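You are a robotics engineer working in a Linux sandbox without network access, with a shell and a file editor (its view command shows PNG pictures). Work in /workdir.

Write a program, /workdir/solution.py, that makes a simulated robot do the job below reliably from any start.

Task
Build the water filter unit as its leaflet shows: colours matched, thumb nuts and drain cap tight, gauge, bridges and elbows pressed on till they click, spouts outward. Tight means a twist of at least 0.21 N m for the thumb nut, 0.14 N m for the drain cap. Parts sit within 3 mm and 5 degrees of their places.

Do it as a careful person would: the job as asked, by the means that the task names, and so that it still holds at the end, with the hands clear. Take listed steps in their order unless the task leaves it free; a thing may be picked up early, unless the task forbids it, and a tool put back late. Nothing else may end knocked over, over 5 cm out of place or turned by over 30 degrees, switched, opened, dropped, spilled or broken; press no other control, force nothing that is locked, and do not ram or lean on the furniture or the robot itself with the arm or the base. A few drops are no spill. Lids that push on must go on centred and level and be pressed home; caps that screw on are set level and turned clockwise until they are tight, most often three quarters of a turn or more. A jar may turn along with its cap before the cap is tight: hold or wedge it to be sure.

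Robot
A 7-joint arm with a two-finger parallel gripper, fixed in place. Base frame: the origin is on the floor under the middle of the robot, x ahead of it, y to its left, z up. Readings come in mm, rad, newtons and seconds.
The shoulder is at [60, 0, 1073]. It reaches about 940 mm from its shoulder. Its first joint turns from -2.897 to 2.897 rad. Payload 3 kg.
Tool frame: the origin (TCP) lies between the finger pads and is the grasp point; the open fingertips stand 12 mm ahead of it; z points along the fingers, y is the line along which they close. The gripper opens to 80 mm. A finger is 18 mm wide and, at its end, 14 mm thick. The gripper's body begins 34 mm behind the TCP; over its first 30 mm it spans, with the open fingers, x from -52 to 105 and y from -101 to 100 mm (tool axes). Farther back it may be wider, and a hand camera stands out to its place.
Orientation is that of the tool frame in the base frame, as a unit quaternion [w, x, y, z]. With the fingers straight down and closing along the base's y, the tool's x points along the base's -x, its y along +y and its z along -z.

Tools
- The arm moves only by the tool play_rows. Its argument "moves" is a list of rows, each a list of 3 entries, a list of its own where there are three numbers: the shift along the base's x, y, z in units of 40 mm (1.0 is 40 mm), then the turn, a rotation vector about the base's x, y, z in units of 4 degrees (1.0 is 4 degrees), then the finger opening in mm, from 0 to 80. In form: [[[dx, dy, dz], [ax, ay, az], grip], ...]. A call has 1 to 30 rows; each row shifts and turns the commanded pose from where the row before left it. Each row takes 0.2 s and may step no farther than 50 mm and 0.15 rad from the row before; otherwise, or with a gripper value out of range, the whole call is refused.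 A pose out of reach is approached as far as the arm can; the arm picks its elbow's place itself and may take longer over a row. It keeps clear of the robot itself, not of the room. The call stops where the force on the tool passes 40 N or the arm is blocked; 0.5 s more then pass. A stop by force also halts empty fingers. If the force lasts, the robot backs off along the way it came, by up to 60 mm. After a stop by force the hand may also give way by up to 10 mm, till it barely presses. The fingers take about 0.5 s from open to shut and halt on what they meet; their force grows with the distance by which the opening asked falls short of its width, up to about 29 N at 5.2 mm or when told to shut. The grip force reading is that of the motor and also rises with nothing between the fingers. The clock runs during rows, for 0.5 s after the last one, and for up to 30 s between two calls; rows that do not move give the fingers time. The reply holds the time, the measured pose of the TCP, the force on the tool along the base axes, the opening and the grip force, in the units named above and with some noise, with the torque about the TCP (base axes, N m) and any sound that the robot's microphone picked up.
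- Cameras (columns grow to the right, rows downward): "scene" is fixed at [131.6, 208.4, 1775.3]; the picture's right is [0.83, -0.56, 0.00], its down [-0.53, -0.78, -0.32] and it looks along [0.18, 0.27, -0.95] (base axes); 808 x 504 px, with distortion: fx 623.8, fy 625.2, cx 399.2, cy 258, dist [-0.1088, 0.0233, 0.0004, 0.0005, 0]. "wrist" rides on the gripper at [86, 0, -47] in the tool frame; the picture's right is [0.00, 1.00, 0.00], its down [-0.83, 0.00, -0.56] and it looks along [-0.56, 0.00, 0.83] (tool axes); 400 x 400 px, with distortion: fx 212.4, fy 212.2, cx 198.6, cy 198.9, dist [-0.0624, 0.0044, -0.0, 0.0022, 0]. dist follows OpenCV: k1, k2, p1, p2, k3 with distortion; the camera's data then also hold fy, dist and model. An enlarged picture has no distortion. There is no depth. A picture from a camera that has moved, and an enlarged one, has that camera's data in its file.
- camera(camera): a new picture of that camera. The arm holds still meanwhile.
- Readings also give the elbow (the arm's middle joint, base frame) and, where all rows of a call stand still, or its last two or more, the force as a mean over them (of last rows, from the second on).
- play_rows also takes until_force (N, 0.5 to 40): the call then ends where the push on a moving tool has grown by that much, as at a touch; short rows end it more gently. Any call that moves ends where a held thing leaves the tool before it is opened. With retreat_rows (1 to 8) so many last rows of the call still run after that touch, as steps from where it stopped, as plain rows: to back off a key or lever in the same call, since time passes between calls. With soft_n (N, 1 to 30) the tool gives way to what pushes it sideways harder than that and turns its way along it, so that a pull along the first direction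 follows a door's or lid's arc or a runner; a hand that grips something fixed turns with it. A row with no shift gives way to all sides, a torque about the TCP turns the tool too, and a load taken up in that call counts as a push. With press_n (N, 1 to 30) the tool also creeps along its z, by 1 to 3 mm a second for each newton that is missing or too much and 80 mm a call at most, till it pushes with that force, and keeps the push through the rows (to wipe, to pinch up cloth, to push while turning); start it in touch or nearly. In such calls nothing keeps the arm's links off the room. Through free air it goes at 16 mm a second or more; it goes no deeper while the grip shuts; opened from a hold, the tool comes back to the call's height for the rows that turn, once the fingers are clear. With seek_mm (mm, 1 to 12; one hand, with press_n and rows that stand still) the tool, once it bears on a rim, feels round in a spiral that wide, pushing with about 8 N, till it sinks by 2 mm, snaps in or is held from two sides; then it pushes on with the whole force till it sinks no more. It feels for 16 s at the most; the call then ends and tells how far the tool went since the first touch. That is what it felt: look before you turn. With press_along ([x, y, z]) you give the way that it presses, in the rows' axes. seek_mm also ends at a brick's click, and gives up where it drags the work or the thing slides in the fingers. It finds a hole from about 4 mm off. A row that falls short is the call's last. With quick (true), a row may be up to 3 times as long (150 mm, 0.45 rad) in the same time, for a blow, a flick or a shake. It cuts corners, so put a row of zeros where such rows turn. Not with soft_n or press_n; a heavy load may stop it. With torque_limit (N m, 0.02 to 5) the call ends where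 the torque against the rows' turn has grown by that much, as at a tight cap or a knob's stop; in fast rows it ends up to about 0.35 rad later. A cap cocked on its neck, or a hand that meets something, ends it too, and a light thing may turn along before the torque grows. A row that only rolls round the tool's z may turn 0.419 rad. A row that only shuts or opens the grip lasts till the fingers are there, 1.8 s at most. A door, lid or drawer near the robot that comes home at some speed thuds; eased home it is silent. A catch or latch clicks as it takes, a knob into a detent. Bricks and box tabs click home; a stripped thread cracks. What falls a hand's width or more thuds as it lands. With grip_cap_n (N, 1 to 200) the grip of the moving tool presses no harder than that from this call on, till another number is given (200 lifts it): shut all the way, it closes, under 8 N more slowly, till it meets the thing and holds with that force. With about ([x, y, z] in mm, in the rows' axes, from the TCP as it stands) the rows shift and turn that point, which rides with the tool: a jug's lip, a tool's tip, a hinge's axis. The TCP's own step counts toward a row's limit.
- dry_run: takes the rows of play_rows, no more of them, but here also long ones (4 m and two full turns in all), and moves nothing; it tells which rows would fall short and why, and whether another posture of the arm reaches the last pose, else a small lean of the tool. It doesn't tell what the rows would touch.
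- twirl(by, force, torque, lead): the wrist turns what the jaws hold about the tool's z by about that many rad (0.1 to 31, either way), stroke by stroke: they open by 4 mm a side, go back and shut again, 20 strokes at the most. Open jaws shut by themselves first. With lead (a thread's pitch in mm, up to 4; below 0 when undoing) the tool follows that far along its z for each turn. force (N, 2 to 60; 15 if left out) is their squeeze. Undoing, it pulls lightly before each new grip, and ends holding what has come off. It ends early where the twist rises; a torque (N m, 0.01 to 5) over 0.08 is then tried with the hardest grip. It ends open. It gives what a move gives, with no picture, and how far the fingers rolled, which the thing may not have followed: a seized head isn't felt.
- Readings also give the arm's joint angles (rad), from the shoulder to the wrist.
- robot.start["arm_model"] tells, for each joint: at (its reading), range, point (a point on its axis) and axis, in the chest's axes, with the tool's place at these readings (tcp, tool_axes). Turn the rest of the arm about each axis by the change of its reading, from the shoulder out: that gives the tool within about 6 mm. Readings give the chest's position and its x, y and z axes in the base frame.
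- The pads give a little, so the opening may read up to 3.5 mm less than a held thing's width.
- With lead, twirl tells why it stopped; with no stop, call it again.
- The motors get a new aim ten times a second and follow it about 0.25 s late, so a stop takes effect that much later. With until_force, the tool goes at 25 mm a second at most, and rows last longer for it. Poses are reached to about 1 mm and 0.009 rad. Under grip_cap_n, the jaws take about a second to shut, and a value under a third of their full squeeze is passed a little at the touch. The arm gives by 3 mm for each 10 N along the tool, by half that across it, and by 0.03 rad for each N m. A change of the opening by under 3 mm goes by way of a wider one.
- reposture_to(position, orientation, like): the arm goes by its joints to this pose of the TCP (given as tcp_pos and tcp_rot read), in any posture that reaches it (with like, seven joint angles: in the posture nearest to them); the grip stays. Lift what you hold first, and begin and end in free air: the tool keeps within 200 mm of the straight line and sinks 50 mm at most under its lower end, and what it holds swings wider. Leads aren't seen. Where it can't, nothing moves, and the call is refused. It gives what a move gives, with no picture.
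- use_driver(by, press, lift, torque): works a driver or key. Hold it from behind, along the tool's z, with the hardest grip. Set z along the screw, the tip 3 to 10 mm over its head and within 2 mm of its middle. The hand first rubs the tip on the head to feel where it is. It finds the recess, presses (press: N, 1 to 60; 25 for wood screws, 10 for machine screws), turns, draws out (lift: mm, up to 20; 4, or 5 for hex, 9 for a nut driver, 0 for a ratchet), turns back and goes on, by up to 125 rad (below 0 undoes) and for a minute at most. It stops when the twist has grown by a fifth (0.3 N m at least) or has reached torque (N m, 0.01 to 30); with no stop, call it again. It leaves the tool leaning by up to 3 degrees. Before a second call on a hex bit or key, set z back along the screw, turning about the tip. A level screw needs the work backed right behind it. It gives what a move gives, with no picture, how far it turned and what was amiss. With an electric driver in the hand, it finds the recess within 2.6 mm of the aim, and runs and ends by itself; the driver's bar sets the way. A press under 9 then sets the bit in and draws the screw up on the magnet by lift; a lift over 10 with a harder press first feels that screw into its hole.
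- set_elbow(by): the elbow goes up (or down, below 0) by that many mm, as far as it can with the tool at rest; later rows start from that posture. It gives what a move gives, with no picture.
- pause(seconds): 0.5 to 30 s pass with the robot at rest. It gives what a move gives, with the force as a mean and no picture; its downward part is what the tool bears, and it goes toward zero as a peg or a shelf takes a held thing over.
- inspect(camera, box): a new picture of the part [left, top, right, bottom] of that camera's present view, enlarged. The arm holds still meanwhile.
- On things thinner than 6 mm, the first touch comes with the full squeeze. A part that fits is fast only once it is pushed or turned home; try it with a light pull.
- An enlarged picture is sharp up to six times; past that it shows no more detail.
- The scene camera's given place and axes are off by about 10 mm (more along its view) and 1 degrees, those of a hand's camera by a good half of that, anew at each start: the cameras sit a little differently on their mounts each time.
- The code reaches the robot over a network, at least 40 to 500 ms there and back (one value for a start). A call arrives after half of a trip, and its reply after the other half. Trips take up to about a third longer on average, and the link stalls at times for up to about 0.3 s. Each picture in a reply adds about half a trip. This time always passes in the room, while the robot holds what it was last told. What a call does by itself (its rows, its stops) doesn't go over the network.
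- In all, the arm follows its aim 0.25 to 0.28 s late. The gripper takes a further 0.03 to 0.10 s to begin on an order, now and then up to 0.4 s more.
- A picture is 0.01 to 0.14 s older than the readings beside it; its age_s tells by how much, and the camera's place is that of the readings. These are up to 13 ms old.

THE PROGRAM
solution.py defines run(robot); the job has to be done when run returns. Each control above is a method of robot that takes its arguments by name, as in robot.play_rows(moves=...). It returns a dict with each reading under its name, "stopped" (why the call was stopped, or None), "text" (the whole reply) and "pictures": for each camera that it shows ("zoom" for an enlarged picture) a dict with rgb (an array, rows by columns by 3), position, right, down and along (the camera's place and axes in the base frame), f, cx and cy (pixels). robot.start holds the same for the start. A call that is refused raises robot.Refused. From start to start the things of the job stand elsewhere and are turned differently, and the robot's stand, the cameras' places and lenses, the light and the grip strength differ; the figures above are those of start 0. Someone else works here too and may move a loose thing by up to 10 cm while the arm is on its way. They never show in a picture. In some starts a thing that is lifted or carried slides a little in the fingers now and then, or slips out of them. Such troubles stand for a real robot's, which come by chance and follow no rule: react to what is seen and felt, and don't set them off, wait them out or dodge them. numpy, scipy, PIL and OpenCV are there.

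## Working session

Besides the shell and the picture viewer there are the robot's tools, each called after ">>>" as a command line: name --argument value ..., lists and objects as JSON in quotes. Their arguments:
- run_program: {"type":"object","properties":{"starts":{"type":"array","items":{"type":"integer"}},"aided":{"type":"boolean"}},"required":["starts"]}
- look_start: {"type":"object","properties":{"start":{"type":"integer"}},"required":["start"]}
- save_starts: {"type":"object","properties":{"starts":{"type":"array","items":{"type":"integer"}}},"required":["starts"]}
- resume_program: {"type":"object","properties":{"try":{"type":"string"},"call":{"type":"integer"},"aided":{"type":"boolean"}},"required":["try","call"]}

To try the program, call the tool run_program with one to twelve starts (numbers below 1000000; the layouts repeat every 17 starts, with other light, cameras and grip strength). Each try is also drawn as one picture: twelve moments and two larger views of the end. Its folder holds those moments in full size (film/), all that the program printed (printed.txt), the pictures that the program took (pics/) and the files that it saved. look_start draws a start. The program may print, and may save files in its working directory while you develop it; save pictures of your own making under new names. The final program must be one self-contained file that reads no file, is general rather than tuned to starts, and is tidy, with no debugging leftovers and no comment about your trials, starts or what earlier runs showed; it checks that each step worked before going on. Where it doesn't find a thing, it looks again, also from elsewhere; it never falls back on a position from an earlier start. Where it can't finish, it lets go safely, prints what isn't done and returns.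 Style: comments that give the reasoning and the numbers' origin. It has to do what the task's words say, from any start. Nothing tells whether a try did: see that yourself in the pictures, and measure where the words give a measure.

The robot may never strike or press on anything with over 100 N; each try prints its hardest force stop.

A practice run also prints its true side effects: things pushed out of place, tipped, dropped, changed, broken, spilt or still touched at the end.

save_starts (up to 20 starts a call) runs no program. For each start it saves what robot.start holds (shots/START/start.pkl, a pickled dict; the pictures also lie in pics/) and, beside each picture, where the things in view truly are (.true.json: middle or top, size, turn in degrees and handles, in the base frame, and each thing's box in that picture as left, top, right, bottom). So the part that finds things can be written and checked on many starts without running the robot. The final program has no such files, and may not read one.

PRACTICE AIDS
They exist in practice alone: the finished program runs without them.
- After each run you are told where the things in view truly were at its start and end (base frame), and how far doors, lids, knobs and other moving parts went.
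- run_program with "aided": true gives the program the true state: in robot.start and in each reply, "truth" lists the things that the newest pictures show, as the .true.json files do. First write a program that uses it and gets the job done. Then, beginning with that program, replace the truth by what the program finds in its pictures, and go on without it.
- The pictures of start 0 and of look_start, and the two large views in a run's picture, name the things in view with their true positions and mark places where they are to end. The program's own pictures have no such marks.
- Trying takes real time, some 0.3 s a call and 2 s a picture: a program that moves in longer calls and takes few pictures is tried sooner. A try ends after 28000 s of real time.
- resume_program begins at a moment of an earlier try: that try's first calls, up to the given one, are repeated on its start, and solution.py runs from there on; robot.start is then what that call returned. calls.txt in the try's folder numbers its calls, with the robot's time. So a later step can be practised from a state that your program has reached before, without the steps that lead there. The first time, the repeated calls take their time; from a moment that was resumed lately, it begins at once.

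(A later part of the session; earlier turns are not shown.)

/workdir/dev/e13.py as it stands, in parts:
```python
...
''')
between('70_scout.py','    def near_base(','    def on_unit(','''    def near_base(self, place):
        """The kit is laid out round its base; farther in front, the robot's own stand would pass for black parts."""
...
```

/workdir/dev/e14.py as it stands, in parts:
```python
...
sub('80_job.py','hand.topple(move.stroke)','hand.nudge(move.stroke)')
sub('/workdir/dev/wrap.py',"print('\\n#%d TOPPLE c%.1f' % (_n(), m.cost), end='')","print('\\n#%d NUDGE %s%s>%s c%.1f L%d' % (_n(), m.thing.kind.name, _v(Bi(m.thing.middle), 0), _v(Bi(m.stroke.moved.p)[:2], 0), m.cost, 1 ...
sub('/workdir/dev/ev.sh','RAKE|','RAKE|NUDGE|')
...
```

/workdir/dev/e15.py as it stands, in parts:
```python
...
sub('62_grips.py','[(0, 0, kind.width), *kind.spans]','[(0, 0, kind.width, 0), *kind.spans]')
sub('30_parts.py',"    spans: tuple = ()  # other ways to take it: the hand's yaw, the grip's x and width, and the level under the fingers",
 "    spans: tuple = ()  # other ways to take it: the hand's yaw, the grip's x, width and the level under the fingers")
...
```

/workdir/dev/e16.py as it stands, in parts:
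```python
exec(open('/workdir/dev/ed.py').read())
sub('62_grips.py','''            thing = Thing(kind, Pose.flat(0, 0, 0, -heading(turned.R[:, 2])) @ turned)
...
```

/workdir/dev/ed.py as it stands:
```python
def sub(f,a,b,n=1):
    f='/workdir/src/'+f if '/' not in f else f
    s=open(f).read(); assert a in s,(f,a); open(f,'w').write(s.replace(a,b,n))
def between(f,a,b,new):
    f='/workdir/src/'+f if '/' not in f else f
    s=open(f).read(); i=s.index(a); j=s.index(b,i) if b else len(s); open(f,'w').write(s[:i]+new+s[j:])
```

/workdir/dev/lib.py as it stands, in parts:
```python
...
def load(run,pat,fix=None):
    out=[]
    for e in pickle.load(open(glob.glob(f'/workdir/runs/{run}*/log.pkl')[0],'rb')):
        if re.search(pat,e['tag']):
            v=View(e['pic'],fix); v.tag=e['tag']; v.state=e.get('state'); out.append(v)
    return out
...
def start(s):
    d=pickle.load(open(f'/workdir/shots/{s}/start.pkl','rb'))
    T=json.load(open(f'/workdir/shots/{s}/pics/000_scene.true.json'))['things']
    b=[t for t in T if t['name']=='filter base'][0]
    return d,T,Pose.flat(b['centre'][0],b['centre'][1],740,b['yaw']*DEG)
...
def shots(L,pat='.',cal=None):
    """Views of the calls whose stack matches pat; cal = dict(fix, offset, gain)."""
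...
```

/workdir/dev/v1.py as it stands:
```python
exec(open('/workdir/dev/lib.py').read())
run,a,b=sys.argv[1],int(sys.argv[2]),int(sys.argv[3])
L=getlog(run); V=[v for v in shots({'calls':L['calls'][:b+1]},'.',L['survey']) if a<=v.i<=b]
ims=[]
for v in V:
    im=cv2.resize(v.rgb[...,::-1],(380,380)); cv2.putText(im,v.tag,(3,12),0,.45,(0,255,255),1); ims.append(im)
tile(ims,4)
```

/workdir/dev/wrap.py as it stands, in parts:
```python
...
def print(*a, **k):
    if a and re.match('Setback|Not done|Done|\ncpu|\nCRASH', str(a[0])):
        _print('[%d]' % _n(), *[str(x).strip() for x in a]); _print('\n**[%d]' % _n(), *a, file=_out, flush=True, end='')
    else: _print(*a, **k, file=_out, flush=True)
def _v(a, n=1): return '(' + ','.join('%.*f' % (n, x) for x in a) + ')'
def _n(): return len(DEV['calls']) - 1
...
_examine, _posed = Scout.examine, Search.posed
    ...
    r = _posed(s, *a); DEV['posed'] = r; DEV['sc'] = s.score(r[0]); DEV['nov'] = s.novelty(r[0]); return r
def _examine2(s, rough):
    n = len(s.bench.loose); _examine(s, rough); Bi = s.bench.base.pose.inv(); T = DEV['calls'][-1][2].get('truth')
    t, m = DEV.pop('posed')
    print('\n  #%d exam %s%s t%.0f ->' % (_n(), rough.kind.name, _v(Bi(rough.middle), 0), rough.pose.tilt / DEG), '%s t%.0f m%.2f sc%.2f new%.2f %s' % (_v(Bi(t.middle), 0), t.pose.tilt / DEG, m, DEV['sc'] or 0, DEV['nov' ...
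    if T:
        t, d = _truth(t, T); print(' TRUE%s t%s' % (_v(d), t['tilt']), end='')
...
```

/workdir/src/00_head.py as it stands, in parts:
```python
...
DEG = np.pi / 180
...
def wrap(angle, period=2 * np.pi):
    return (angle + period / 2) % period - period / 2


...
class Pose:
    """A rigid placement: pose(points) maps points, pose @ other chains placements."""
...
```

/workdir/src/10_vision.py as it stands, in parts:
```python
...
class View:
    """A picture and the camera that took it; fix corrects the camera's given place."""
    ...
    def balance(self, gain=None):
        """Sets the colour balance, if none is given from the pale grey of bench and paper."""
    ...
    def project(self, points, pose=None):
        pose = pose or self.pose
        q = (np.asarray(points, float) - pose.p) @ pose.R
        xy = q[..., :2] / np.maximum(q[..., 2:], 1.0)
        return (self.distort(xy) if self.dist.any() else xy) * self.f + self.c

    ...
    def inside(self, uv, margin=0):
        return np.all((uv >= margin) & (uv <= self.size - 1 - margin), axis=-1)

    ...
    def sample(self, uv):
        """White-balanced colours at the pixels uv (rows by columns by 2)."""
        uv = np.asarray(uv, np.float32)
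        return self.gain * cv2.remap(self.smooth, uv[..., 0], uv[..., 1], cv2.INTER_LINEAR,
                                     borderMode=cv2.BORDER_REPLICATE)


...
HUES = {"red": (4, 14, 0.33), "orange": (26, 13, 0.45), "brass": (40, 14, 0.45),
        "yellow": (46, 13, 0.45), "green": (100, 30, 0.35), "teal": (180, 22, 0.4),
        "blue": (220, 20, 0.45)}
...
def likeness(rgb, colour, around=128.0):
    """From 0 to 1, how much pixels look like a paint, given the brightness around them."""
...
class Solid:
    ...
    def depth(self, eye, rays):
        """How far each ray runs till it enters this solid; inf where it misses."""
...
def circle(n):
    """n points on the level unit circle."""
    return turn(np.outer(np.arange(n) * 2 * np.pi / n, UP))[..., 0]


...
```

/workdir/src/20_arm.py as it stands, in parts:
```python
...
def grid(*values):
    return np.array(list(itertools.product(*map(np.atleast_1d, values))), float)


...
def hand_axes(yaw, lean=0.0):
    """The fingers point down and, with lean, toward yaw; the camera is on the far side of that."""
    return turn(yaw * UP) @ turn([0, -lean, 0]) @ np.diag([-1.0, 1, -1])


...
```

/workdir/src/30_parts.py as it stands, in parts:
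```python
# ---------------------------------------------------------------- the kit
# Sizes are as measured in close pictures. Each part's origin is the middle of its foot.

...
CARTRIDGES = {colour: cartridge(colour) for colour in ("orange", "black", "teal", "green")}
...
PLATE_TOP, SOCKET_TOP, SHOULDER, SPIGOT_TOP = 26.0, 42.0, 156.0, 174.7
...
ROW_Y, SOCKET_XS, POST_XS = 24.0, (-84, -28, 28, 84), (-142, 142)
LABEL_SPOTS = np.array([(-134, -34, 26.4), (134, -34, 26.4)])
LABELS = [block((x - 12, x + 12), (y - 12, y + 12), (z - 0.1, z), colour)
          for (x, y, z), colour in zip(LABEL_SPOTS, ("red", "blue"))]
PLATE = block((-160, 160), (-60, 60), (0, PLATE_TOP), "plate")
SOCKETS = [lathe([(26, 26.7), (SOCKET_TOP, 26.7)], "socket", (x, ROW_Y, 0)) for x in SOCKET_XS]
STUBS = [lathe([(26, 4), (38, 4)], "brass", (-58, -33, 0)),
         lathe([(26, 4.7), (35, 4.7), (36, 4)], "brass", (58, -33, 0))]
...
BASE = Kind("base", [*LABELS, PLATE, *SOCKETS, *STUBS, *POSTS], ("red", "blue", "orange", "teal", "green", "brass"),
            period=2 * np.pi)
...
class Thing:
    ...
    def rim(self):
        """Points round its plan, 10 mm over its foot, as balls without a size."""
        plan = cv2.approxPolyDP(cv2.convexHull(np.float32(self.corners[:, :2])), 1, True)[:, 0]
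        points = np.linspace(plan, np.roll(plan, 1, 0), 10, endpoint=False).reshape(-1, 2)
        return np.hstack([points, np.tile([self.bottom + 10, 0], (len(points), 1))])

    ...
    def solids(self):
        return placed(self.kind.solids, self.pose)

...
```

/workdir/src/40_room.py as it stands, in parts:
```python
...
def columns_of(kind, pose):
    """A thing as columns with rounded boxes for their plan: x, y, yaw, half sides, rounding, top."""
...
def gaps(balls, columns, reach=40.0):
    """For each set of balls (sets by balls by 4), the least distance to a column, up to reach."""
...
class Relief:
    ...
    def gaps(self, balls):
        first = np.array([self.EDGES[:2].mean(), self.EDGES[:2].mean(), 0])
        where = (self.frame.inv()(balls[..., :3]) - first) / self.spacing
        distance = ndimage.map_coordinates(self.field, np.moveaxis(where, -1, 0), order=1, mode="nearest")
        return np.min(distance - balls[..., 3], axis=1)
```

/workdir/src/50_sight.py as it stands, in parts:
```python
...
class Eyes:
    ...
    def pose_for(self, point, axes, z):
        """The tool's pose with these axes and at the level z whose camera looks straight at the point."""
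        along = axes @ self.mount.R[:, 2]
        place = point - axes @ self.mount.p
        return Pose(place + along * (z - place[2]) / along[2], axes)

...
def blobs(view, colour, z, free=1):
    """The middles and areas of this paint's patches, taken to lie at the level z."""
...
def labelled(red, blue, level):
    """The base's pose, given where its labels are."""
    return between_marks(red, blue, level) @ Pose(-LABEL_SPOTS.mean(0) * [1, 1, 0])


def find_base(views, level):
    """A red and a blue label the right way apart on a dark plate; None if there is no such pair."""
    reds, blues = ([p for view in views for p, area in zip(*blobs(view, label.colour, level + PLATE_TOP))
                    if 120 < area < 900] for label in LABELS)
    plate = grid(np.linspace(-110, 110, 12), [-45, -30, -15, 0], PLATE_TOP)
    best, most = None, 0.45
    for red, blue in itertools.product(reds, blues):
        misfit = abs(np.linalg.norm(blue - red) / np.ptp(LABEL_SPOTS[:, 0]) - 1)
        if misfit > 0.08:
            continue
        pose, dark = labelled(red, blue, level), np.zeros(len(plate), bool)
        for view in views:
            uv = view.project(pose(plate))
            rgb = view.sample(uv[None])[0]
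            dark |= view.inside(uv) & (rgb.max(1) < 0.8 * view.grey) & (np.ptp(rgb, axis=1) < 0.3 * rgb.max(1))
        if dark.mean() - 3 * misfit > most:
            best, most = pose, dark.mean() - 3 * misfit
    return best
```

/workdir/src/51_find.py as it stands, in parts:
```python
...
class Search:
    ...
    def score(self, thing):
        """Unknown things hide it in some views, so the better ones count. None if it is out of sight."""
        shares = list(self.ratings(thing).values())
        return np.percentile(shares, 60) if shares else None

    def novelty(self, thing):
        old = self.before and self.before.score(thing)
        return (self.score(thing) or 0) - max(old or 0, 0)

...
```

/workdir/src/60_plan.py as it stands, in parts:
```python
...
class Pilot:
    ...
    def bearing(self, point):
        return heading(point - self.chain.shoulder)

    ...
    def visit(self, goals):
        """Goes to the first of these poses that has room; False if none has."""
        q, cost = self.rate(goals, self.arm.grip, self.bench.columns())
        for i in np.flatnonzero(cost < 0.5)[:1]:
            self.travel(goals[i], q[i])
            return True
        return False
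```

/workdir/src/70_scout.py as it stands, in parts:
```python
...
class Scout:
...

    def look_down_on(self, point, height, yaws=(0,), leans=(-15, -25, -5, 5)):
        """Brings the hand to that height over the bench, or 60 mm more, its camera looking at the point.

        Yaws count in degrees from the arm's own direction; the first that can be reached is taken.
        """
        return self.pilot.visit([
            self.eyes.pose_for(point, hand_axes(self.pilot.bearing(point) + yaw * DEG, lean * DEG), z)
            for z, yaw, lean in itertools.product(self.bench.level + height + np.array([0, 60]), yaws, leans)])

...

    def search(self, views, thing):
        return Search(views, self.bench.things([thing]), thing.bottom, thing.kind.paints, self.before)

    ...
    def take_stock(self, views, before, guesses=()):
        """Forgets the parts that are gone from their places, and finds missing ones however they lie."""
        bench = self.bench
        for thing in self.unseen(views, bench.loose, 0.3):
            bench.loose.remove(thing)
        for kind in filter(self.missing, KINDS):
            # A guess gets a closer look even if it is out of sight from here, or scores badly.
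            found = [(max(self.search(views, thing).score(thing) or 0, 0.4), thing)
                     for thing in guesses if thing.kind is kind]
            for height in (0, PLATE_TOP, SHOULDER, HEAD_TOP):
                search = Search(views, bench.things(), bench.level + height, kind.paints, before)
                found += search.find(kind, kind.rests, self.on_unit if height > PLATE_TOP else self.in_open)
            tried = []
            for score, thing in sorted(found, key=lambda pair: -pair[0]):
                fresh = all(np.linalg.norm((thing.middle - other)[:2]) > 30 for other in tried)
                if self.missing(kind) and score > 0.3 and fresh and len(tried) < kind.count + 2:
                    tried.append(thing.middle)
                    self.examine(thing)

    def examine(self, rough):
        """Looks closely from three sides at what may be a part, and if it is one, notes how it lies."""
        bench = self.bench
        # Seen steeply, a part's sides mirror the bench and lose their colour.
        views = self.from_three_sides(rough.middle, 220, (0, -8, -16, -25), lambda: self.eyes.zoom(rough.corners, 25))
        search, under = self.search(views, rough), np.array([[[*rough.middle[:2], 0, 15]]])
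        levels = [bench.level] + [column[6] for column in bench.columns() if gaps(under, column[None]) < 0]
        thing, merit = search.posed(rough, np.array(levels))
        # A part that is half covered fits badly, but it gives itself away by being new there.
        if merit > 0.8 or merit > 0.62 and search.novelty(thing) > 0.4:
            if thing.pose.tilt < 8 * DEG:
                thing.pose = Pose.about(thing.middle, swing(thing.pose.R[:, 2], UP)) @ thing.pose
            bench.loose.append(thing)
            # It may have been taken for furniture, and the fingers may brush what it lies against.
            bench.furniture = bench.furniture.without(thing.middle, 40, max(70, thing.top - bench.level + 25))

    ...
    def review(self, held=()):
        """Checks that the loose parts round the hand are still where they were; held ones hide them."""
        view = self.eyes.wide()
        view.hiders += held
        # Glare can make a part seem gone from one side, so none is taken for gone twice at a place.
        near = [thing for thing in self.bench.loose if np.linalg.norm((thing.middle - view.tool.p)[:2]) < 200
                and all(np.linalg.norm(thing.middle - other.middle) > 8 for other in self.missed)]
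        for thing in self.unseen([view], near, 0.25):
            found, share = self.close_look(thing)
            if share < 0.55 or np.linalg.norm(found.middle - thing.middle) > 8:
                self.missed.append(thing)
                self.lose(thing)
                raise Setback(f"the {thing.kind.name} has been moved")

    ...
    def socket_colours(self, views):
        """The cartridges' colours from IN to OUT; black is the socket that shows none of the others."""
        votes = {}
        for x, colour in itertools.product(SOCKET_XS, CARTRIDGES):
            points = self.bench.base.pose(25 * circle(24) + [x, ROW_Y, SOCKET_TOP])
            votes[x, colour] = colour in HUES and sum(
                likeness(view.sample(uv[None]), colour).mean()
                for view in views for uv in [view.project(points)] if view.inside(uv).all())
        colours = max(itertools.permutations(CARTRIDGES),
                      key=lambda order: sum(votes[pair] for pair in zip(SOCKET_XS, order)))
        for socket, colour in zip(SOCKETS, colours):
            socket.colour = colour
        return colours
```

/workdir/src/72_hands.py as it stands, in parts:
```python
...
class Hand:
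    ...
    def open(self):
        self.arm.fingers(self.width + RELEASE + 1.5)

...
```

View /workdir/dev/t.png

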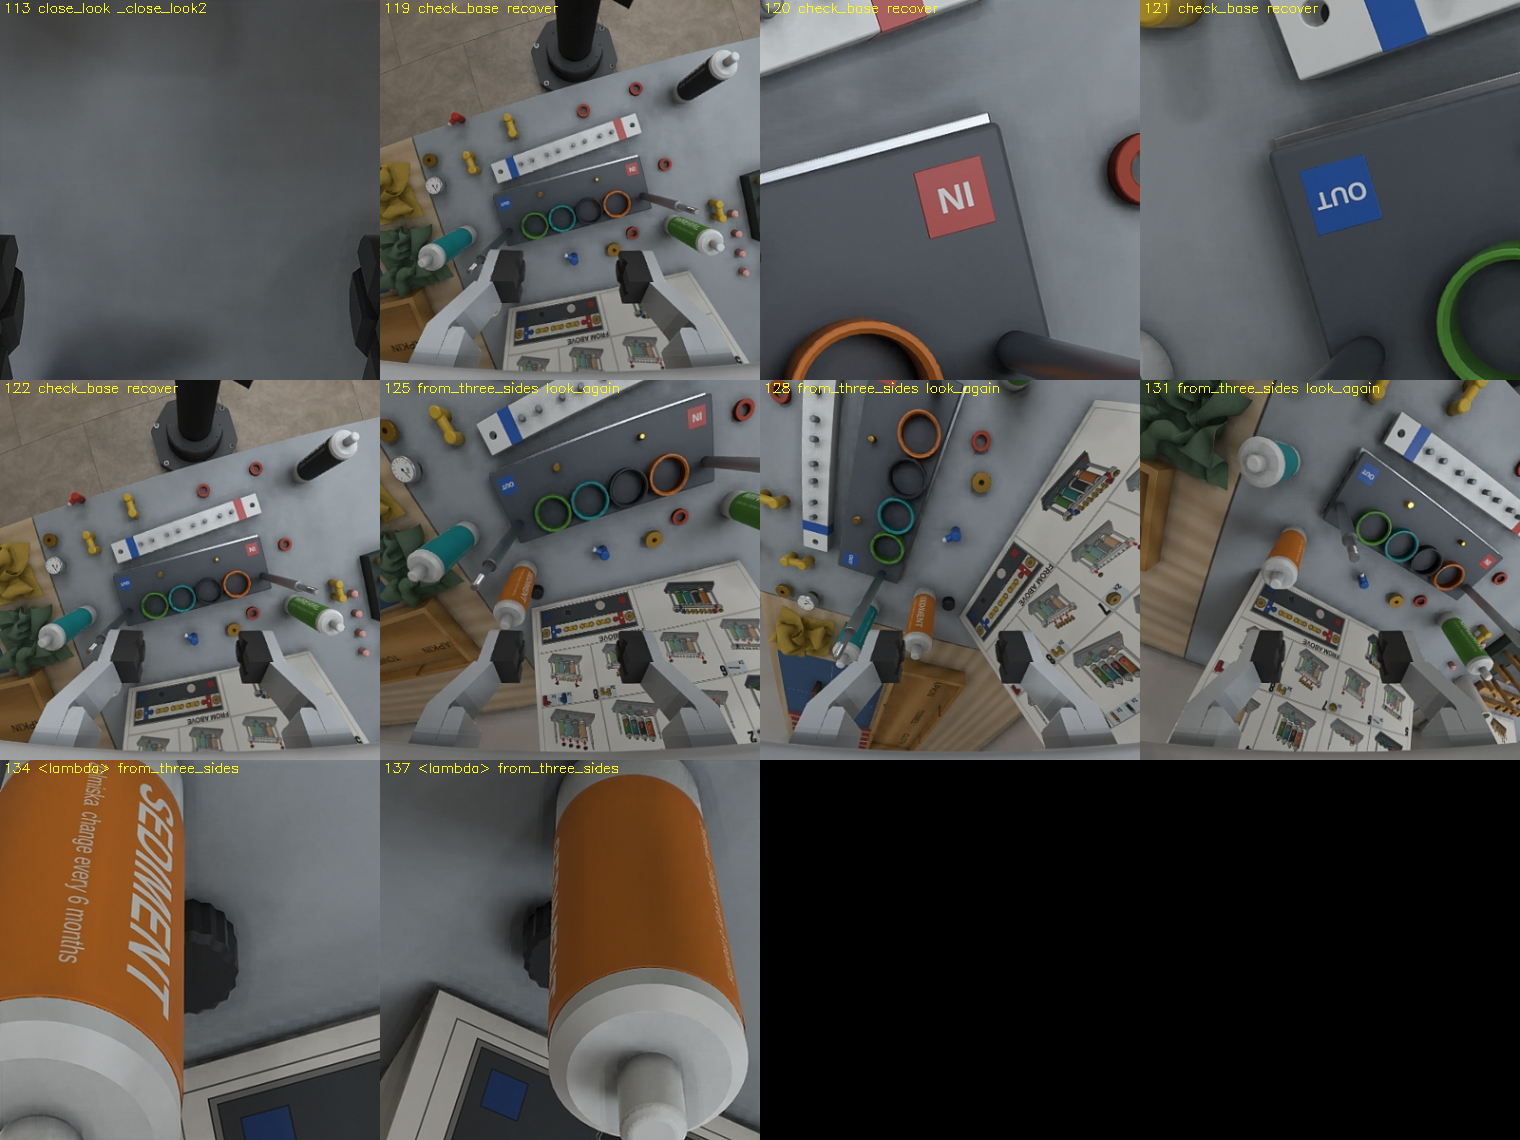

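```bash
cd /workdir; export OMP_NUM_THREADS=1; python3 dev/v1.py 034_start50 0 40; cp dev/t.png dev/t0.png; grep -B1 -A3 'in the way' runs/034_start38/dev.txt | cut -c1-250; cat dev/cl.py; python3 dev/cl.py 034_start38 560 576 | cut -c1-220
```

```text
#567 seal ring(-204,-49) c0.1 L0 s0.0
**[574] Setback: something was in the way base(0.0,-0.3)0.92
  #602 exam head(-49,-97,17) t0 -> (-49,-97,17) t0 m1.23 sc0.69 new0.69 YES TRUE(0.2,0.6,0.1) t0
#602 bridge(95,-208)>(-330,-150) c0.1 L10 s0.0 pin(0.5,-0.1,-0.7)0.84 hold(0.4,-0.8,1.3)0.63
#628 bridge(-183,-183)>(-270,-105) c0.0 L10 s0.0 pin(0.1,-0.2,-0.9)0.85 hold(-0.1,-0.2,0.7)0.69
# cl.py run from to : lists the calls of a run
exec(open('/workdir/dev/lib.py').read())
L=getlog(sys.argv[1]+'*'*('start' not in sys.argv[1])); a,b=int(sys.argv[2]),int(sys.argv[3]) if len(sys.argv)>3 else None
B=Pose(*L['survey']['base']); Bi=B.inv()
for i,(name,kw,r,where) in list(enumerate(L['calls']))[a:b]:
    if 'tcp_pos' not in r: print(i,name,where[:2] or r); continue
    if name=='pause' and '-p' not in sys.argv: continue
    k={x:y for x,y in kw.items() if x not in('moves','position','orientation','like','press_along')}
    mv='%dr %s g%.0f'%(len(kw['moves']),(B.R.T@np.sum([m[0] for m in kw['moves']],0)*40).round(1),kw['moves'][-1][2]) if 'moves' in kw else ''
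    print(i,'%.0fs'%r['time_s'],name[:6],'<'.join(w for w in where if w not in('call','play','<genexpr>','follow'))[:24],mv,k or '','->',Bi(r['tcp_pos']).round(1),'F',(B.R.T@r['force']).round(1),'Tz',r['torque'][2],'w',r['width'],(r['stopped'] or '')[:40])
    if '-t' in sys.argv: print(r['text'])
560 inspect ['zoom', 'verify']
561 1033s repost go<travel<visit<look_dow   -> [-37.7  19.  260.9] F [-0.8  0.6 -0.3] Tz 0.0 w 54.0 
562 1035s repost go<travel<visit<look_dow   -> [  2.7 -15.7 349.9] F [-0.2  0.2 -0.2] Tz 0.0 w 54.0 
564 camera ['wide', 'check_base']
565 inspect ['zoom', 'check_base']
566 inspect ['zoom', 'check_base']
567 camera ['wide', 'check_base']
568 1040s play_r stand<fingers<approach<g 1r [0. 0. 0.] g45  -> [  2.7 -15.5 349.8] F [-0.   0.1  0.1] Tz -0.03 w 44.9 
569 1042s repost go<travel<come_over<appr   -> [-106.2   -5.8  269.7] F [-0.8 -0.   0. ] Tz -0.05 w 44.9 
570 1045s repost go<travel<come_over<appr   -> [-205.1  -52.9  207.8] F [-0.   0.4  0.7] Tz 0.0 w 44.9 
571 1046s play_r travel<come_over<approac 1r [  0.1   0.2 -20.5] g45  -> [-205.7  -53.1  187.6] F [-0.6  0.4 -0.2] Tz 0.05 w 44.9 
573 camera ['wide', 'review']
574 1056s play_r lower<approach<grasp<tak 12r [   0.8    0.6 -157.9] g45 {'until_force': 3.5} -> [-204.   -51.7   34.5] F [-1.1  0.1  0.7] Tz 0.01 w 44.9 stopped in row 12: the force on the tool
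575 1059s play_r rise<back_off<recover<wo 9r [ 0.  0. 35.] g45 {'until_force': 9} -> [-203.8  -51.9   68.7] F [-0.6 -0.6  0.2] Tz -0.04 w 44.9 
```

View /workdir/dev/t0.png

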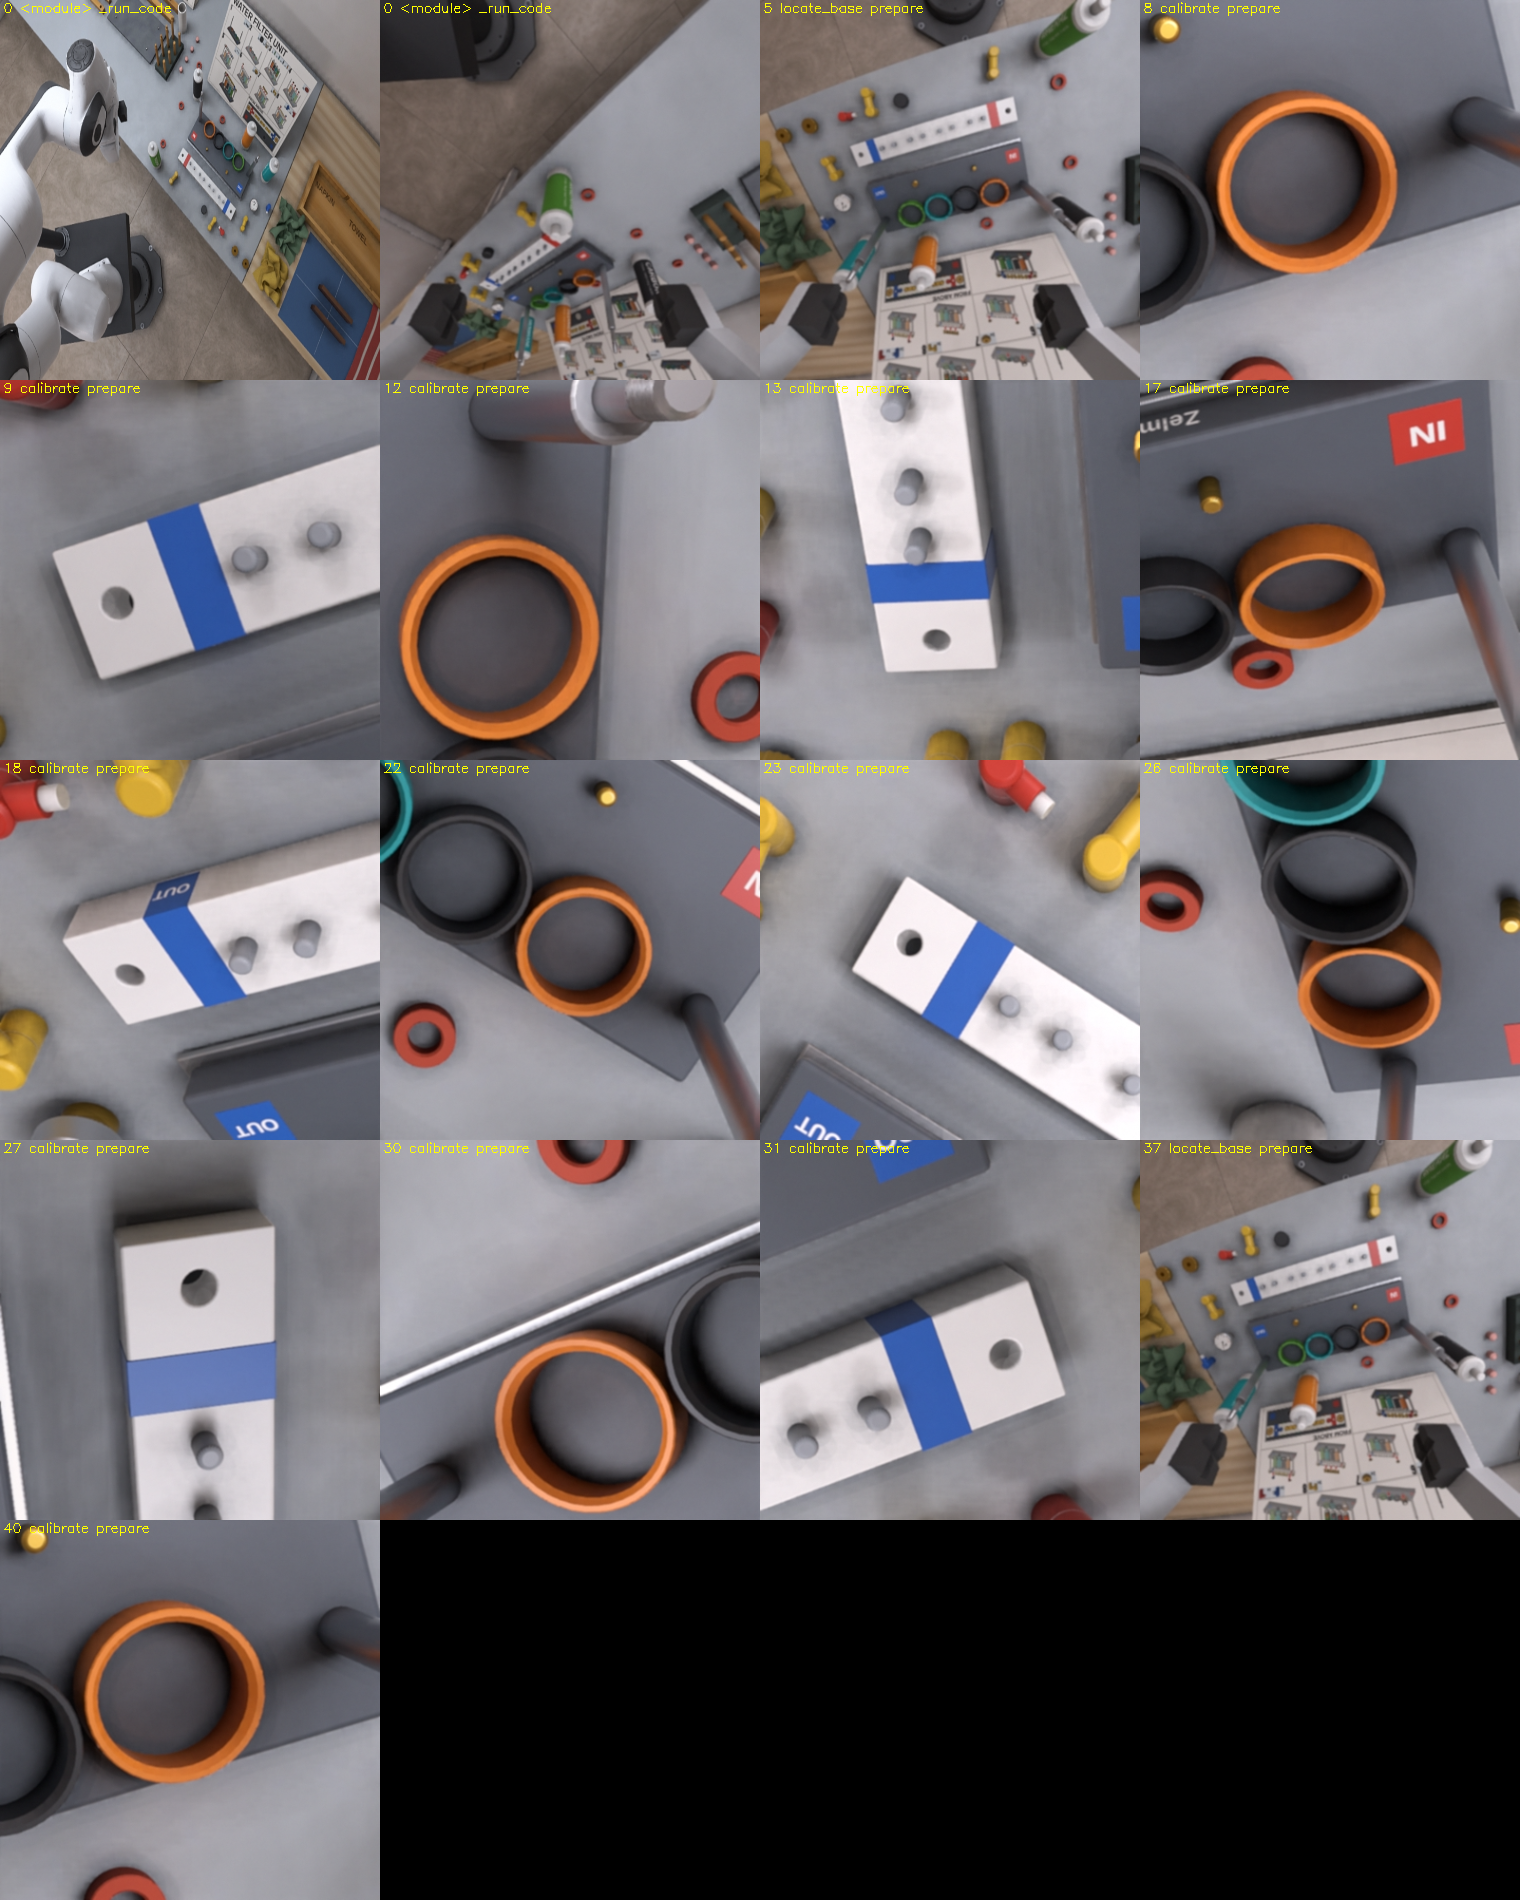

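```bash
cd /workdir; export OMP_NUM_THREADS=1; cat > dev/e17.py <<'E'
exec(open('/workdir/dev/ed.py').read())
between('50_sight.py','def find_base(views, level):',None,'''def painted(view, points, colours):
    """The share of the points that show one of these paints."""
    uv = view.project(points)
    return np.mean(view.inside(uv) * np.max([likeness(view.sample(uv[None]), colour) for colour in colours], 0))


def find_base(views, level):
    """A red and a blue label the right way apart on a dark plate, before the sockets; None if there is no such pair."""
    reds, blues = ([p for view in views for p, area in zip(*blobs(view, label.colour, level + PLATE_TOP))
                    if 120 < area < 900 and painted(view, p + 9 * circle(16), [label.colour]) > 0.25]
                   for label in LABELS)
    plate = np.vstack([grid(np.linspace(-110, 110, 12), [-45, -30, -15, 0], PLATE_TOP),
                       *(spot + 20 * circle(12) for spot in LABEL_SPOTS)])
    best, most = None, 0.45
    for red, blue in itertools.product(reds, blues):
        misfit = abs(np.linalg.norm(blue - red) / np.ptp(LABEL_SPOTS[:, 0]) - 1)
        if misfit > 0.08:
            continue
        pose, dark = labelled(red, blue, level), np.zeros(len(plate), bool)
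        for view in views:
            uv = view.project(pose(plate))
            rgb = view.sample(uv[None])[0]
            dark |= view.inside(uv) & (rgb.max(1) < 0.85 * view.grey) & (np.ptp(rgb, axis=1) < 0.3 * rgb.max(1))
        sockets = max(painted(view, pose(np.vstack(SOCKET_RIMS)), HUES.keys() & CARTRIDGES) for view in views)
        if dark.mean() + sockets - 3 * misfit > most:
            best, most = pose, dark.mean() + sockets - 3 * misfit
    return best
''')
sub('30_parts.py','STUBS = [','SOCKET_RIMS = [25 * circle(24) + [x, ROW_Y, SOCKET_TOP] for x in SOCKET_XS]\nSTUBS = [')
between('70_scout.py','        votes = {}\n','        for socket, colour in zip(SOCKETS','''        votes = [{colour: sum(painted(view, self.bench.base.pose(rim), [colour]) for view in views if colour in HUES)
                  for colour in CARTRIDGES} for rim in SOCKET_RIMS]
        colours = max(itertools.permutations(CARTRIDGES), key=lambda order: sum(map(dict.get, votes, order)))
''')
between('70_scout.py','    def look_down_on','    def search','''    def viewpoints(self, point, height, yaws, leans):
        """Poses of the hand at that height over the bench, or 60 mm more, with its camera looking at the point.

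        Yaws count in degrees from the arm's own direction.
        """
        return [self.eyes.pose_for(point, hand_axes(self.pilot.bearing(point) + yaw * DEG, lean * DEG), z)
                for z, yaw, lean in itertools.product(self.bench.level + height + np.array([0, 60]), yaws, leans)]

    def look_down_on(self, point, height, yaws=(0,), leans=(-15, -25, -5, 5)):
        return self.pilot.visit(self.viewpoints(point, height, yaws, leans))

    def from_three_sides(self, point, height, leans, picture):
        """Takes pictures from where the least is in front of the point."""
        hiders, around = self.bench.hiders(), point + 12 * circle(6)

        def hidden(tool):
            eye = tool(self.eyes.mount.p)
            return np.sum(np.min([solid.depth(eye, around - eye) for solid in hiders], 0) < 0.85)

        views = [picture() for yaws in ((0, -25, 25, 180), (-80, -50, -110, -140), (80, 50, 110, 140))
                 if self.pilot.visit(sorted(self.viewpoints(point, height, yaws, leans), key=hidden))]
        return views or [picture()]

''')
sub('70_scout.py','''                    self.examine(thing)

    def examine(self, rough):
        """Looks closely from three sides at what may be a part, and if it is one, notes how it lies."""''','''                    self.examine(thing, score)

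    def examine(self, rough, score):
        """Looks closely from three sides at what scored so from afar, and if it is a part, notes how it lies."""''')
sub('70_scout.py','''        # A part that is half covered fits badly, but it gives itself away by being new there.
        if merit > 0.8 or merit > 0.62 and search.novelty(thing) > 0.4:
''','''        if gaps(np.array([[[*thing.middle, 0]]]), columns_of(BASE, bench.base.pose)[[BASE.solids.index(PLATE)]]) < 0:
            return
        # A part that is half covered fits badly, but it gives itself away by being new there.
        if merit > 0.8 or merit > 0.62 and (score if search.score(thing) is None else search.novelty(thing)) > 0.4:
''')
sub('70_scout.py','''        near = [thing for thing in self.bench.loose if np.linalg.norm((thing.middle - view.tool.p)[:2]) < 200
''','''        near = [thing for thing in self.bench.loose if np.hypot(*(thing.rim[:, :2] - view.tool.p[:2]).T).min() < 185
''')
E
python3 dev/e17.py; cat > dev/fb2.py <<'E'
exec(open('/workdir/dev/lib.py').read())
src=open('/workdir/src/50_sight.py').read(); src=src[src.index('def find_base'):].replace("        if dark.mean() + sockets","        LOG.append((dark.mean()+sockets-3*misfit,dark.mean(),sockets,pose))\n        if dark.mean() + sockets"); exec(src)
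def test(tag,views,B):
    global LOG; LOG=[]; p=find_base(views,740)
    ok=lambda p:np.linalg.norm(p.p-B.p)<32 and abs(wrap(p.yaw-B.yaw))<.1
    good=max([l[:3] for l in LOG if ok(l[3])],default=(0,0,0)); bad=max([l[:3] for l in LOG if not ok(l[3])],default=(0,0,0))
    return '%s %.2f%s%s'%(tag,good[0],'/%.2f'%bad[0]*int(bad[0]>.3),' NONE' if not p else '' if ok(p) else ' WRONG')
out=[]
for s in sorted(int(f.split('/')[-2]) for f in glob.glob('/workdir/shots/*/start.pkl')):
    try: d,T,B=start(s)
    except Exception as e: continue
    V=[View(p) for p in d['pictures'].values()]; [v.balance() for v in V]; out.append(test('s%d'%s,V,B))
print(*out,sep='; ')
for f in sorted(glob.glob('/workdir/runs/03*/log.pkl')):
    L=pickle.load(open(f,'rb')); B=Pose(*L['survey']['base'])
    print(f.split('/')[-2],*[test(str(v.i),[v],B) for v in shots(L,'wide (check_base|locate_base)',L['survey'])[::2]],sep='; ')
E
python3 dev/fb2.py; grep -c slipped runs/0{29,31,33,34}*/printed.txt
```

```text
s0 1.56/0.61; s1 1.59/0.84; s2 1.65/0.79; s3 1.65/0.93; s4 1.65/0.60; s5 1.67/0.59; s6 1.66/1.11; s7 1.43/0.82; s8 1.66/0.69; s9 1.71/1.12; s10 1.62/0.81; s11 1.63/1.07; s12 1.62/0.94; s13 1.45/1.03; s14 1.54/0.82; s15 1.66/0.94; s16 1.58/0.99
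030_start1; 4 1.66/0.51; 131 1.68/0.50; 565 1.59/0.44
030_start11; 4 1.65/0.89; 133 1.64/0.82; 372 1.59/0.74
030_start13; 4 1.64/0.71; 133 1.67/0.69; 375 1.58/0.65
030_start14; 5 0.00 NONE; 14 1.64/0.74; 143 1.64/0.59; 509 1.55/0.59
030_start6; 6 1.58/0.69; 132 1.60/0.65; 225 1.61/0.65; 395 1.53/0.66
031_start10; 4 1.62; 334 1.68; 351 1.69; 368 1.69; 386 1.68; 403 1.69; 421 1.57; 439 1.56
034_start34; 5 1.64; 391 1.58/0.43; 530 1.26/0.62; 678 1.26/0.63; 715 1.21; 808 1.21; 826 1.21; 937 1.20; 1046 1.22/0.37; 1121 1.21/0.40
034_start36; 4 1.63/0.66; 448 1.45; 590 1.26; 731 1.15/0.60; 776 1.07; 869 1.12/0.62; 964 1.20/0.65; 1063 1.09; 1138 1.13
034_start38; 5 1.62/0.74; 417 1.57/0.46; 567 1.22/0.48; 583 1.24/0.49; 860 1.24/0.52; 897 1.19/0.51; 990 1.20; 1084 1.19; 1184 1.19; 1260 1.19
034_start39; 5 1.66/0.62; 467 1.58/0.63; 608 1.52/0.76; 746 1.52/0.72; 790 1.52/0.48; 887 1.50/0.46; 989 1.52/0.70; 1093 1.54/0.59; 1166 1.51/0.56
034_start43; 4 1.62/0.77; 454 1.54/0.56; 603 1.23/0.64; 691 1.21/0.63; 783 1.23/0.64; 828 1.20/0.58; 927 1.20; 1019 1.18; 1119 1.17; 1195 1.17
034_start46; 5 1.68/0.61; 122 1.66/0.61; 479 1.61/0.63; 540 1.61/0.63; 589 1.61/0.64
034_start50; 5 1.66/0.78; 69 1.63/0.77; 501 1.56/0.73; 642 1.47/0.84; 779 1.46/0.83; 823 1.46/0.49; 920 1.43/0.48; 1020 1.48/0.52; 1038 1.49/0.52; 1162 1.46/0.56; 1235 1.46/0.53
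runs/029_start10/printed.txt:0
runs/029_start11/printed.txt:0
runs/029_start12/printed.txt:0
runs/029_start16/printed.txt:0
runs/029_start19/printed.txt:0
runs/029_start22/printed.txt:0
runs/029_start24/printed.txt:0
runs/029_start26/printed.txt:0
runs/029_start6/printed.txt:0
runs/031_start10/printed.txt:0
runs/031_start11/printed.txt:0
runs/031_start15/printed.txt:0
runs/031_start17/printed.txt:0
runs/031_start18/printed.txt:0
runs/031_start20/printed.txt:0
runs/031_start22/printed.txt:0
runs/031_start24/printed.txt:0
runs/031_start26/printed.txt:0
runs/033_start21/printed.txt:0
runs/033_start23/printed.txt:0
runs/034_start34/printed.txt:0
runs/034_start35/printed.txt:0
runs/034_start36/printed.txt:0
runs/034_start38/printed.txt:0
runs/034_start39/printed.txt:0
runs/034_start40/printed.txt:0
runs/034_start41/printed.txt:0
runs/034_start42/printed.txt:0
runs/034_start43/printed.txt:0
runs/034_start44/printed.txt:0
runs/034_start46/printed.txt:0
runs/034_start50/printed.txt:0
```

```bash
cd /workdir; export OMP_NUM_THREADS=1; python3 - <<'E'
exec(open('/workdir/dev/ed.py').read())
sub('50_sight.py','''    best, most = None, 0.45
''','''    # The base scores from 1.1, once it is built up, to 1.7; other pairs mostly less than 0.9.
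    best, most = None, 0.95
''')
sub('/workdir/dev/wrap.py','def _examine2(s, rough):','def _examine2(s, rough, score):')
sub('/workdir/dev/wrap.py','_examine(s, rough);','_examine(s, rough, score);')
sub('/workdir/dev/wrap.py',"exam %s%s t%.0f ->' % (_n(), rough.kind.name, _v(Bi(rough.middle), 0), rough.pose.tilt / DEG)","exam %s%s t%.0f s%.2f ->' % (_n(), rough.kind.name, _v(Bi(rough.middle), 0), rough.pose.tilt / DEG, score)")
E
for r in runs/0{29,31,32,33}*; do echo "== $r: $(grep -v cpu $r/printed.txt | sed 's/Setback: //' | tr '\n' ';' | cut -c1-420)"; done; grep -h -A1 'left the' runs/0{29,31,32}*/dev.txt | cut -c1-210
```

```text
== runs/029_start10: [172] the red elbow isn't where it was;[244] stopped on the way;[395] stopped on the way;[775] stopped on the way;[1377] no way to go on;[1750] no way to go on;[2120] no way to go on;[2489] no way to go on;[2491] Not done: seal ring, head, thumb nut, thumb nut, bridge, bridge, bridge, red elbow, blue elbow;
== runs/029_start11: [179] stopped on the way;[732] stopped on the way;[1026] stopped on the way;[1909] no way to go on;[1989] no way to go on;[2069] no way to go on;[2149] no way to go on;[2151] Not done: bridge, red elbow, blue elbow;
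== runs/029_start12: [1228] Not done: the blue elbow may point askew;
== runs/029_start16: [545] the seal ring isn't where it was;[1091] the red elbow didn't click;[1329] Done: the filter unit is built.;
== runs/029_start19: [291] the gauge isn't where it was;[666] the seal ring isn't where it was;[1210] Done: the filter unit is built.;
== runs/029_start22: [178] stopped on the way;[367] stopped on the way;[810] no way to go on;[905] the drain cap stands otherwise than it seemed;[1357] no way to go on;[1771] no way to go on;[1773] Not done: drain cap, orange cartridge, black cartridge, teal cartridge, green cartridge, seal ring, seal ring, seal ring, seal ring, head, thumb nut, thumb nut, bridge, bridge, bridge, red elbow, blue elbow;
== runs/029_start24: [713] stopped on the way;[868] the thumb nut has been moved;[940] the thumb nut isn't where it was;[975] the thumb nut isn't where it was;[1122] the thumb nut stands otherwise than it seemed;[1148] the thumb nut stands otherwise than it seemed;[1326] the thumb nut isn't where it was;[1406] the head didn't come up;[1651] no way to go on;[1733] no way to go on;[1815] no way to go on;[1897] no way to go on;[1899] Not do
== runs/029_start26: [208] no clear way there;[209] no clear way there;[210] no clear way there;[211] no clear way there;[212] no clear way there;[268] no clear way there;[385] no clear way there;[898] stopped on the way;[1134] no way to go on;[1213] no way to go on;[1292] no way to go on;[1371] no way to go on;[1373] Not done: thumb nut, bridge, bridge, bridge, red elbow, blue elbow;
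== runs/029_start6: [594] stopped on the way;[1075] Done: the filter unit is built.;
== runs/031_start10: [325] no clear way there;[343] no clear way there;[360] no clear way there;[378] no clear way there;[395] no clear way there;[413] no clear way there;[431] no clear way there;[449] no clear way there;[451] Not done: drain cap, gauge, orange cartridge, black cartridge, teal cartridge, green cartridge, seal ring, seal ring, seal ring, seal ring, head, thumb nut, thumb nut, bridge, bridge, bridge, red elbow, blue elbow;
== runs/031_start11: [128] something was in the way;[190] stopped on the way up;[332] the drain cap didn't find its seat;[402] the drain cap didn't find its seat;[405] stopped on the way;[1315] stopped on the way;[1404] no clear way there;[1565] Done: the filter unit is built.;
== runs/031_start15: [1074] Done: the filter unit is built.;
== runs/031_start17: [114] the bridge isn't where it was;[472] stopped on the way up;[1222] Done: the filter unit is built.;
== runs/031_start18: [536] stopped on the way;[689] stopped on the way up;[822] something was in the way;[951] no way to go on;[997] no way to go on;[1043] no way to go on;[1045] Not done: head, thumb nut, thumb nut, bridge, bridge, bridge, red elbow, blue elbow;
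== runs/031_start20: [778] stopped on the way up;[1098] Done: the filter unit is built.;
== runs/031_start22: [150] stopped on the way up;[221] stopped on the way up;[322] stopped on the way;[763] no way to go on;[794] no way to go on;[827] no way to go on;[860] no way to go on;[862] Not done: green cartridge, seal ring, seal ring, seal ring, seal ring, head, thumb nut, thumb nut, bridge, bridge, bridge, red elbow, blue elbow;
== runs/031_start24: [262] stopped on the way;[1475] Done: the filter unit is built.;
== runs/031_start26: [213] no clear way there;[259] no clear way there;[1254] Done: the filter unit is built.;
== runs/032_start18: [48] no way to go on;[148] the head has been moved;[298] stopped on the way;[741] stopped on the way;[797] no way to go on;[829] no way to go on;[863] no way to go on;[865] Not done: red elbow;
== runs/033_start21: Done: the filter unit is built.;
== runs/033_start23: stopped on the way up;stopped on the way up;stopped on the way;the black cartridge has been moved;the black cartridge has been moved;no way to go on;no way to go on;no way to go on;no way to go on;Not done: black cartridge, seal ring, seal ring, seal ring, seal ring, head, thumb nut, thumb nut, bridge, bridge, bridge, red elbow, blue elbow;
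#225 orange cartridge(-284,-14)>(-210,150) c0.3 L0 s0.0 pin(0.4,0.4)0.86 !![244 play_r] stopped in row 6: the held thing left the tool; the commanded pose is now the measured one
**[244] Setback: stopped on the way base(-0.2,0.1)0.92
--
#377 gauge(232,-80) c0.0 L10 s0.0 pin(0.1,1.4)0.88 !![395 play_r] stopped in row 6: the held thing left the tool; the commanded pose is now the measured one
**[395] Setback: stopped on the way base(0.5,0.2)0.92
--
#757 seal ring(-307,-88) c0.1 L0 s0.0 pin(1.5,1.3)0.93 !![775 repost] heard: thud stopped: the held thing left the tool; the commanded pose is now the measured one the held thing left the tool; the commanded po
**[775] Setback: stopped on the way base(0.1,-0.1)0.92
--
#163 bridge(49,122)>(210,-90) c0.6 L0 s0.0 pin(0.6,-0.4)0.88 !![179 play_r] stopped in row 8: the held thing left the tool; the commanded pose is now the measured one
**[179] Setback: stopped on the way base(0.1,0.1)0.92
--
#713 bridge FALLEN(-62,135)>(-58,165) c3.3 L25 s0.0 pin(0.1,-0.1)0.80 !![732 play_r] heard: thud, thud stopped in row 6: the held thing left the tool; the commanded pose is now the measured one
**[732] Setback: stopped on the way base(-0.1,-0.2)0.92
--
#1008 bridge FALLEN(-107,136)>(-103,165) c4.0 L20 s0.4 pin(0.9,0.3)0.59 !![1025 repost] heard: thud !![1026 play_r] stopped in row 1: the held thing left the tool; the commanded pose is now the measured one
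**[1026] Setback: stopped on the way base(-0.2,0.1)0.92
--
#162 teal cartridge(265,40)>(-285,90) c0.4 L20 s0.0 pin(-0.6,-0.3)0.92 !![178 play_r] stopped in row 6: the held thing left the tool; the commanded pose is now the measured one
**[178] Setback: stopped on the way base(-0.2,-0.1)0.92
--
#349 drain cap(257,-187) c0.8 L0 s0.0 pin(0.2,-0.4)0.87 !![367 repost] heard: thud stopped: the held thing left the tool; the commanded pose is now the measured one the held thing left the tool; the commanded p
**[367] Setback: stopped on the way base(0.1,-0.1)0.92
--
#695 seal ring(51,-196) c0.1 L0 s0.0 pin(-0.0,-0.3)0.93 !![713 repost] heard: thud stopped: the held thing left the tool; the commanded pose is now the measured one the held thing left the tool; the commanded p
**[713] Setback: stopped on the way base(-0.0,0.1)0.92
--
#1391 head(79,-137) c0.3 L0 s0.0 pin(1.0,-0.8)0.86 !![1406 play_r] stopped in row 3: the held thing left the tool; the commanded pose is now the measured one
**[1406] Setback: the head didn't come up base(-0.2,0.0)0.92
--
#882 head(8,-109) c0.9 L0 s0.0 SW pin(-1.0,0.1)0.93 !![898 play_r] stopped in row 6: the held thing left the tool; the commanded pose is now the measured one
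**[898] Setback: stopped on the way base(0.1,0.2)0.92
--
#576 seal ring(-58,133) c0.8 L20 s0.0 pin(1.2,-0.4)0.93 !![593 play_r] heard: thud !![594 repost] stopped: the held thing left the tool; the commanded pose is now the measured one the held thing left the tool; 
**[594] Setback: stopped on the way base(0.1,0.1)0.93
--
#105 drain cap(-96,164)>(-135,-180) c1.3 L30 s0.4 pin(-1.1,-1.4)0.69 hold-skip !![128 play_r] heard: thud stopped in row 4: the held thing left the tool; the commanded pose is now the measured one
**[128] Setback: something was in the way base(-0.1,0.3)0.92
--
#175 orange cartridge(131,109)>(45,-195) c0.4 L0 s0.0 pin(0.0,-0.4)0.88 !![190 play_r] stopped in row 6: the held thing left the tool; the commanded pose is now the measured one
**[190] Setback: stopped on the way up base(0.2,-0.5)0.92
--
#403 drain cap(193,-167)>(193,-167) c0.4 L0 s0.0 !![405 repost] heard: thud stopped: the held thing left the tool; the commanded pose is now the measured one the held thing left the tool; the commanded pose is 
**[405] Setback: stopped on the way base(0.1,-0.1)0.92
--
#1297 blue elbow(226,-29) c0.4 L0 s0.4 pin(1.3,-0.1,-1.4)0.88 !![1315 repost] heard: thud stopped: the held thing left the tool; the commanded pose is now the measured one the held thing left the tool; the comm
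**[1315] Setback: stopped on the way base(0.1,0.4)0.92
--
#455 teal cartridge(231,53) c0.0 L10 s0.0 pin(-0.8,-1.3)0.77 !![472 play_r] stopped in row 8: the held thing left the tool; the commanded pose is now the measured one
**[472] Setback: stopped on the way up base(0.1,-0.0)0.92
--
#518 seal ring(-216,39) c0.2 L10 s0.0 pin(-0.4,1.2)0.85 !![535 play_r] heard: thud !![536 repost] stopped: the held thing left the tool; the commanded pose is now the measured one the held thing left the tool; 
**[536] Setback: stopped on the way base(0.3,0.1)0.92
--
#673 head(-74,-113) c1.5 L0 s0.0 pin(1.5,-0.4)0.86 !![689 play_r] stopped in row 6: the held thing left the tool; the commanded pose is now the measured one
**[689] Setback: stopped on the way up base(-0.3,-0.0)0.92
--
#761 thumb nut(-60,-195) c0.2 L0 s0.0 pin(0.2,0.1)0.91 !![778 play_r] stopped in row 6: the held thing left the tool; the commanded pose is now the measured one
**[778] Setback: stopped on the way up base(-0.0,0.3)0.92
--
#133 thumb nut(60,132)>(195,-195) c0.4 L10 s0.0 pin(1.3,1.3)0.81 !![150 play_r] stopped in row 7: the held thing left the tool; the commanded pose is now the measured one
**[150] Setback: stopped on the way up base(-0.3,0.1)0.92
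--
#205 teal cartridge(266,41)>(-285,90) c0.4 L20 s0.0 pin(-0.6,-0.6)0.92 !![221 play_r] stopped in row 6: the held thing left the tool; the commanded pose is now the measured one
**[221] Setback: stopped on the way up base(-0.0,0.1)0.92
--
#303 green cartridge(-246,188)>(-246,188) c0.0 L30 s0.0 RAKE thumb nut(160,100)>(98,142) c1.4 L15 slant15 pin(0.9,-1.4)0.66 !![322 repost] heard: thud stopped: the held thing left the tool; the commanded pose i
**[322] Setback: stopped on the way base(-0.0,0.1)0.92
--
#244 black cartridge(-30,118)>(225,120) c0.3 L0 s0.0 pin(0.5,-0.9)0.85 !![262 repost] heard: thud stopped: the held thing left the tool; the commanded pose is now the measured one the held thing left the tool; 
**[262] Setback: stopped on the way base(0.1,0.0)0.92
--
#281 thumb nut(-284,-90) c0.0 L0 s0.0 pin(-0.8,-0.4)0.88 !![297 play_r] heard: thud !![298 repost] stopped: the held thing left the tool; the commanded pose is now the measured one the held thing left the tool;
**[298] Setback: stopped on the way base(0.2,-0.2)0.92
--
#723 red elbow(-301,-2) c0.1 L0 s0.0 pin(-0.4,-0.1,0.4)0.90 !![741 repost] heard: thud stopped: the held thing left the tool; the commanded pose is now the measured one the held thing left the tool; the command
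**[741] Setback: stopped on the way base(-0.5,0.1)0.92
```

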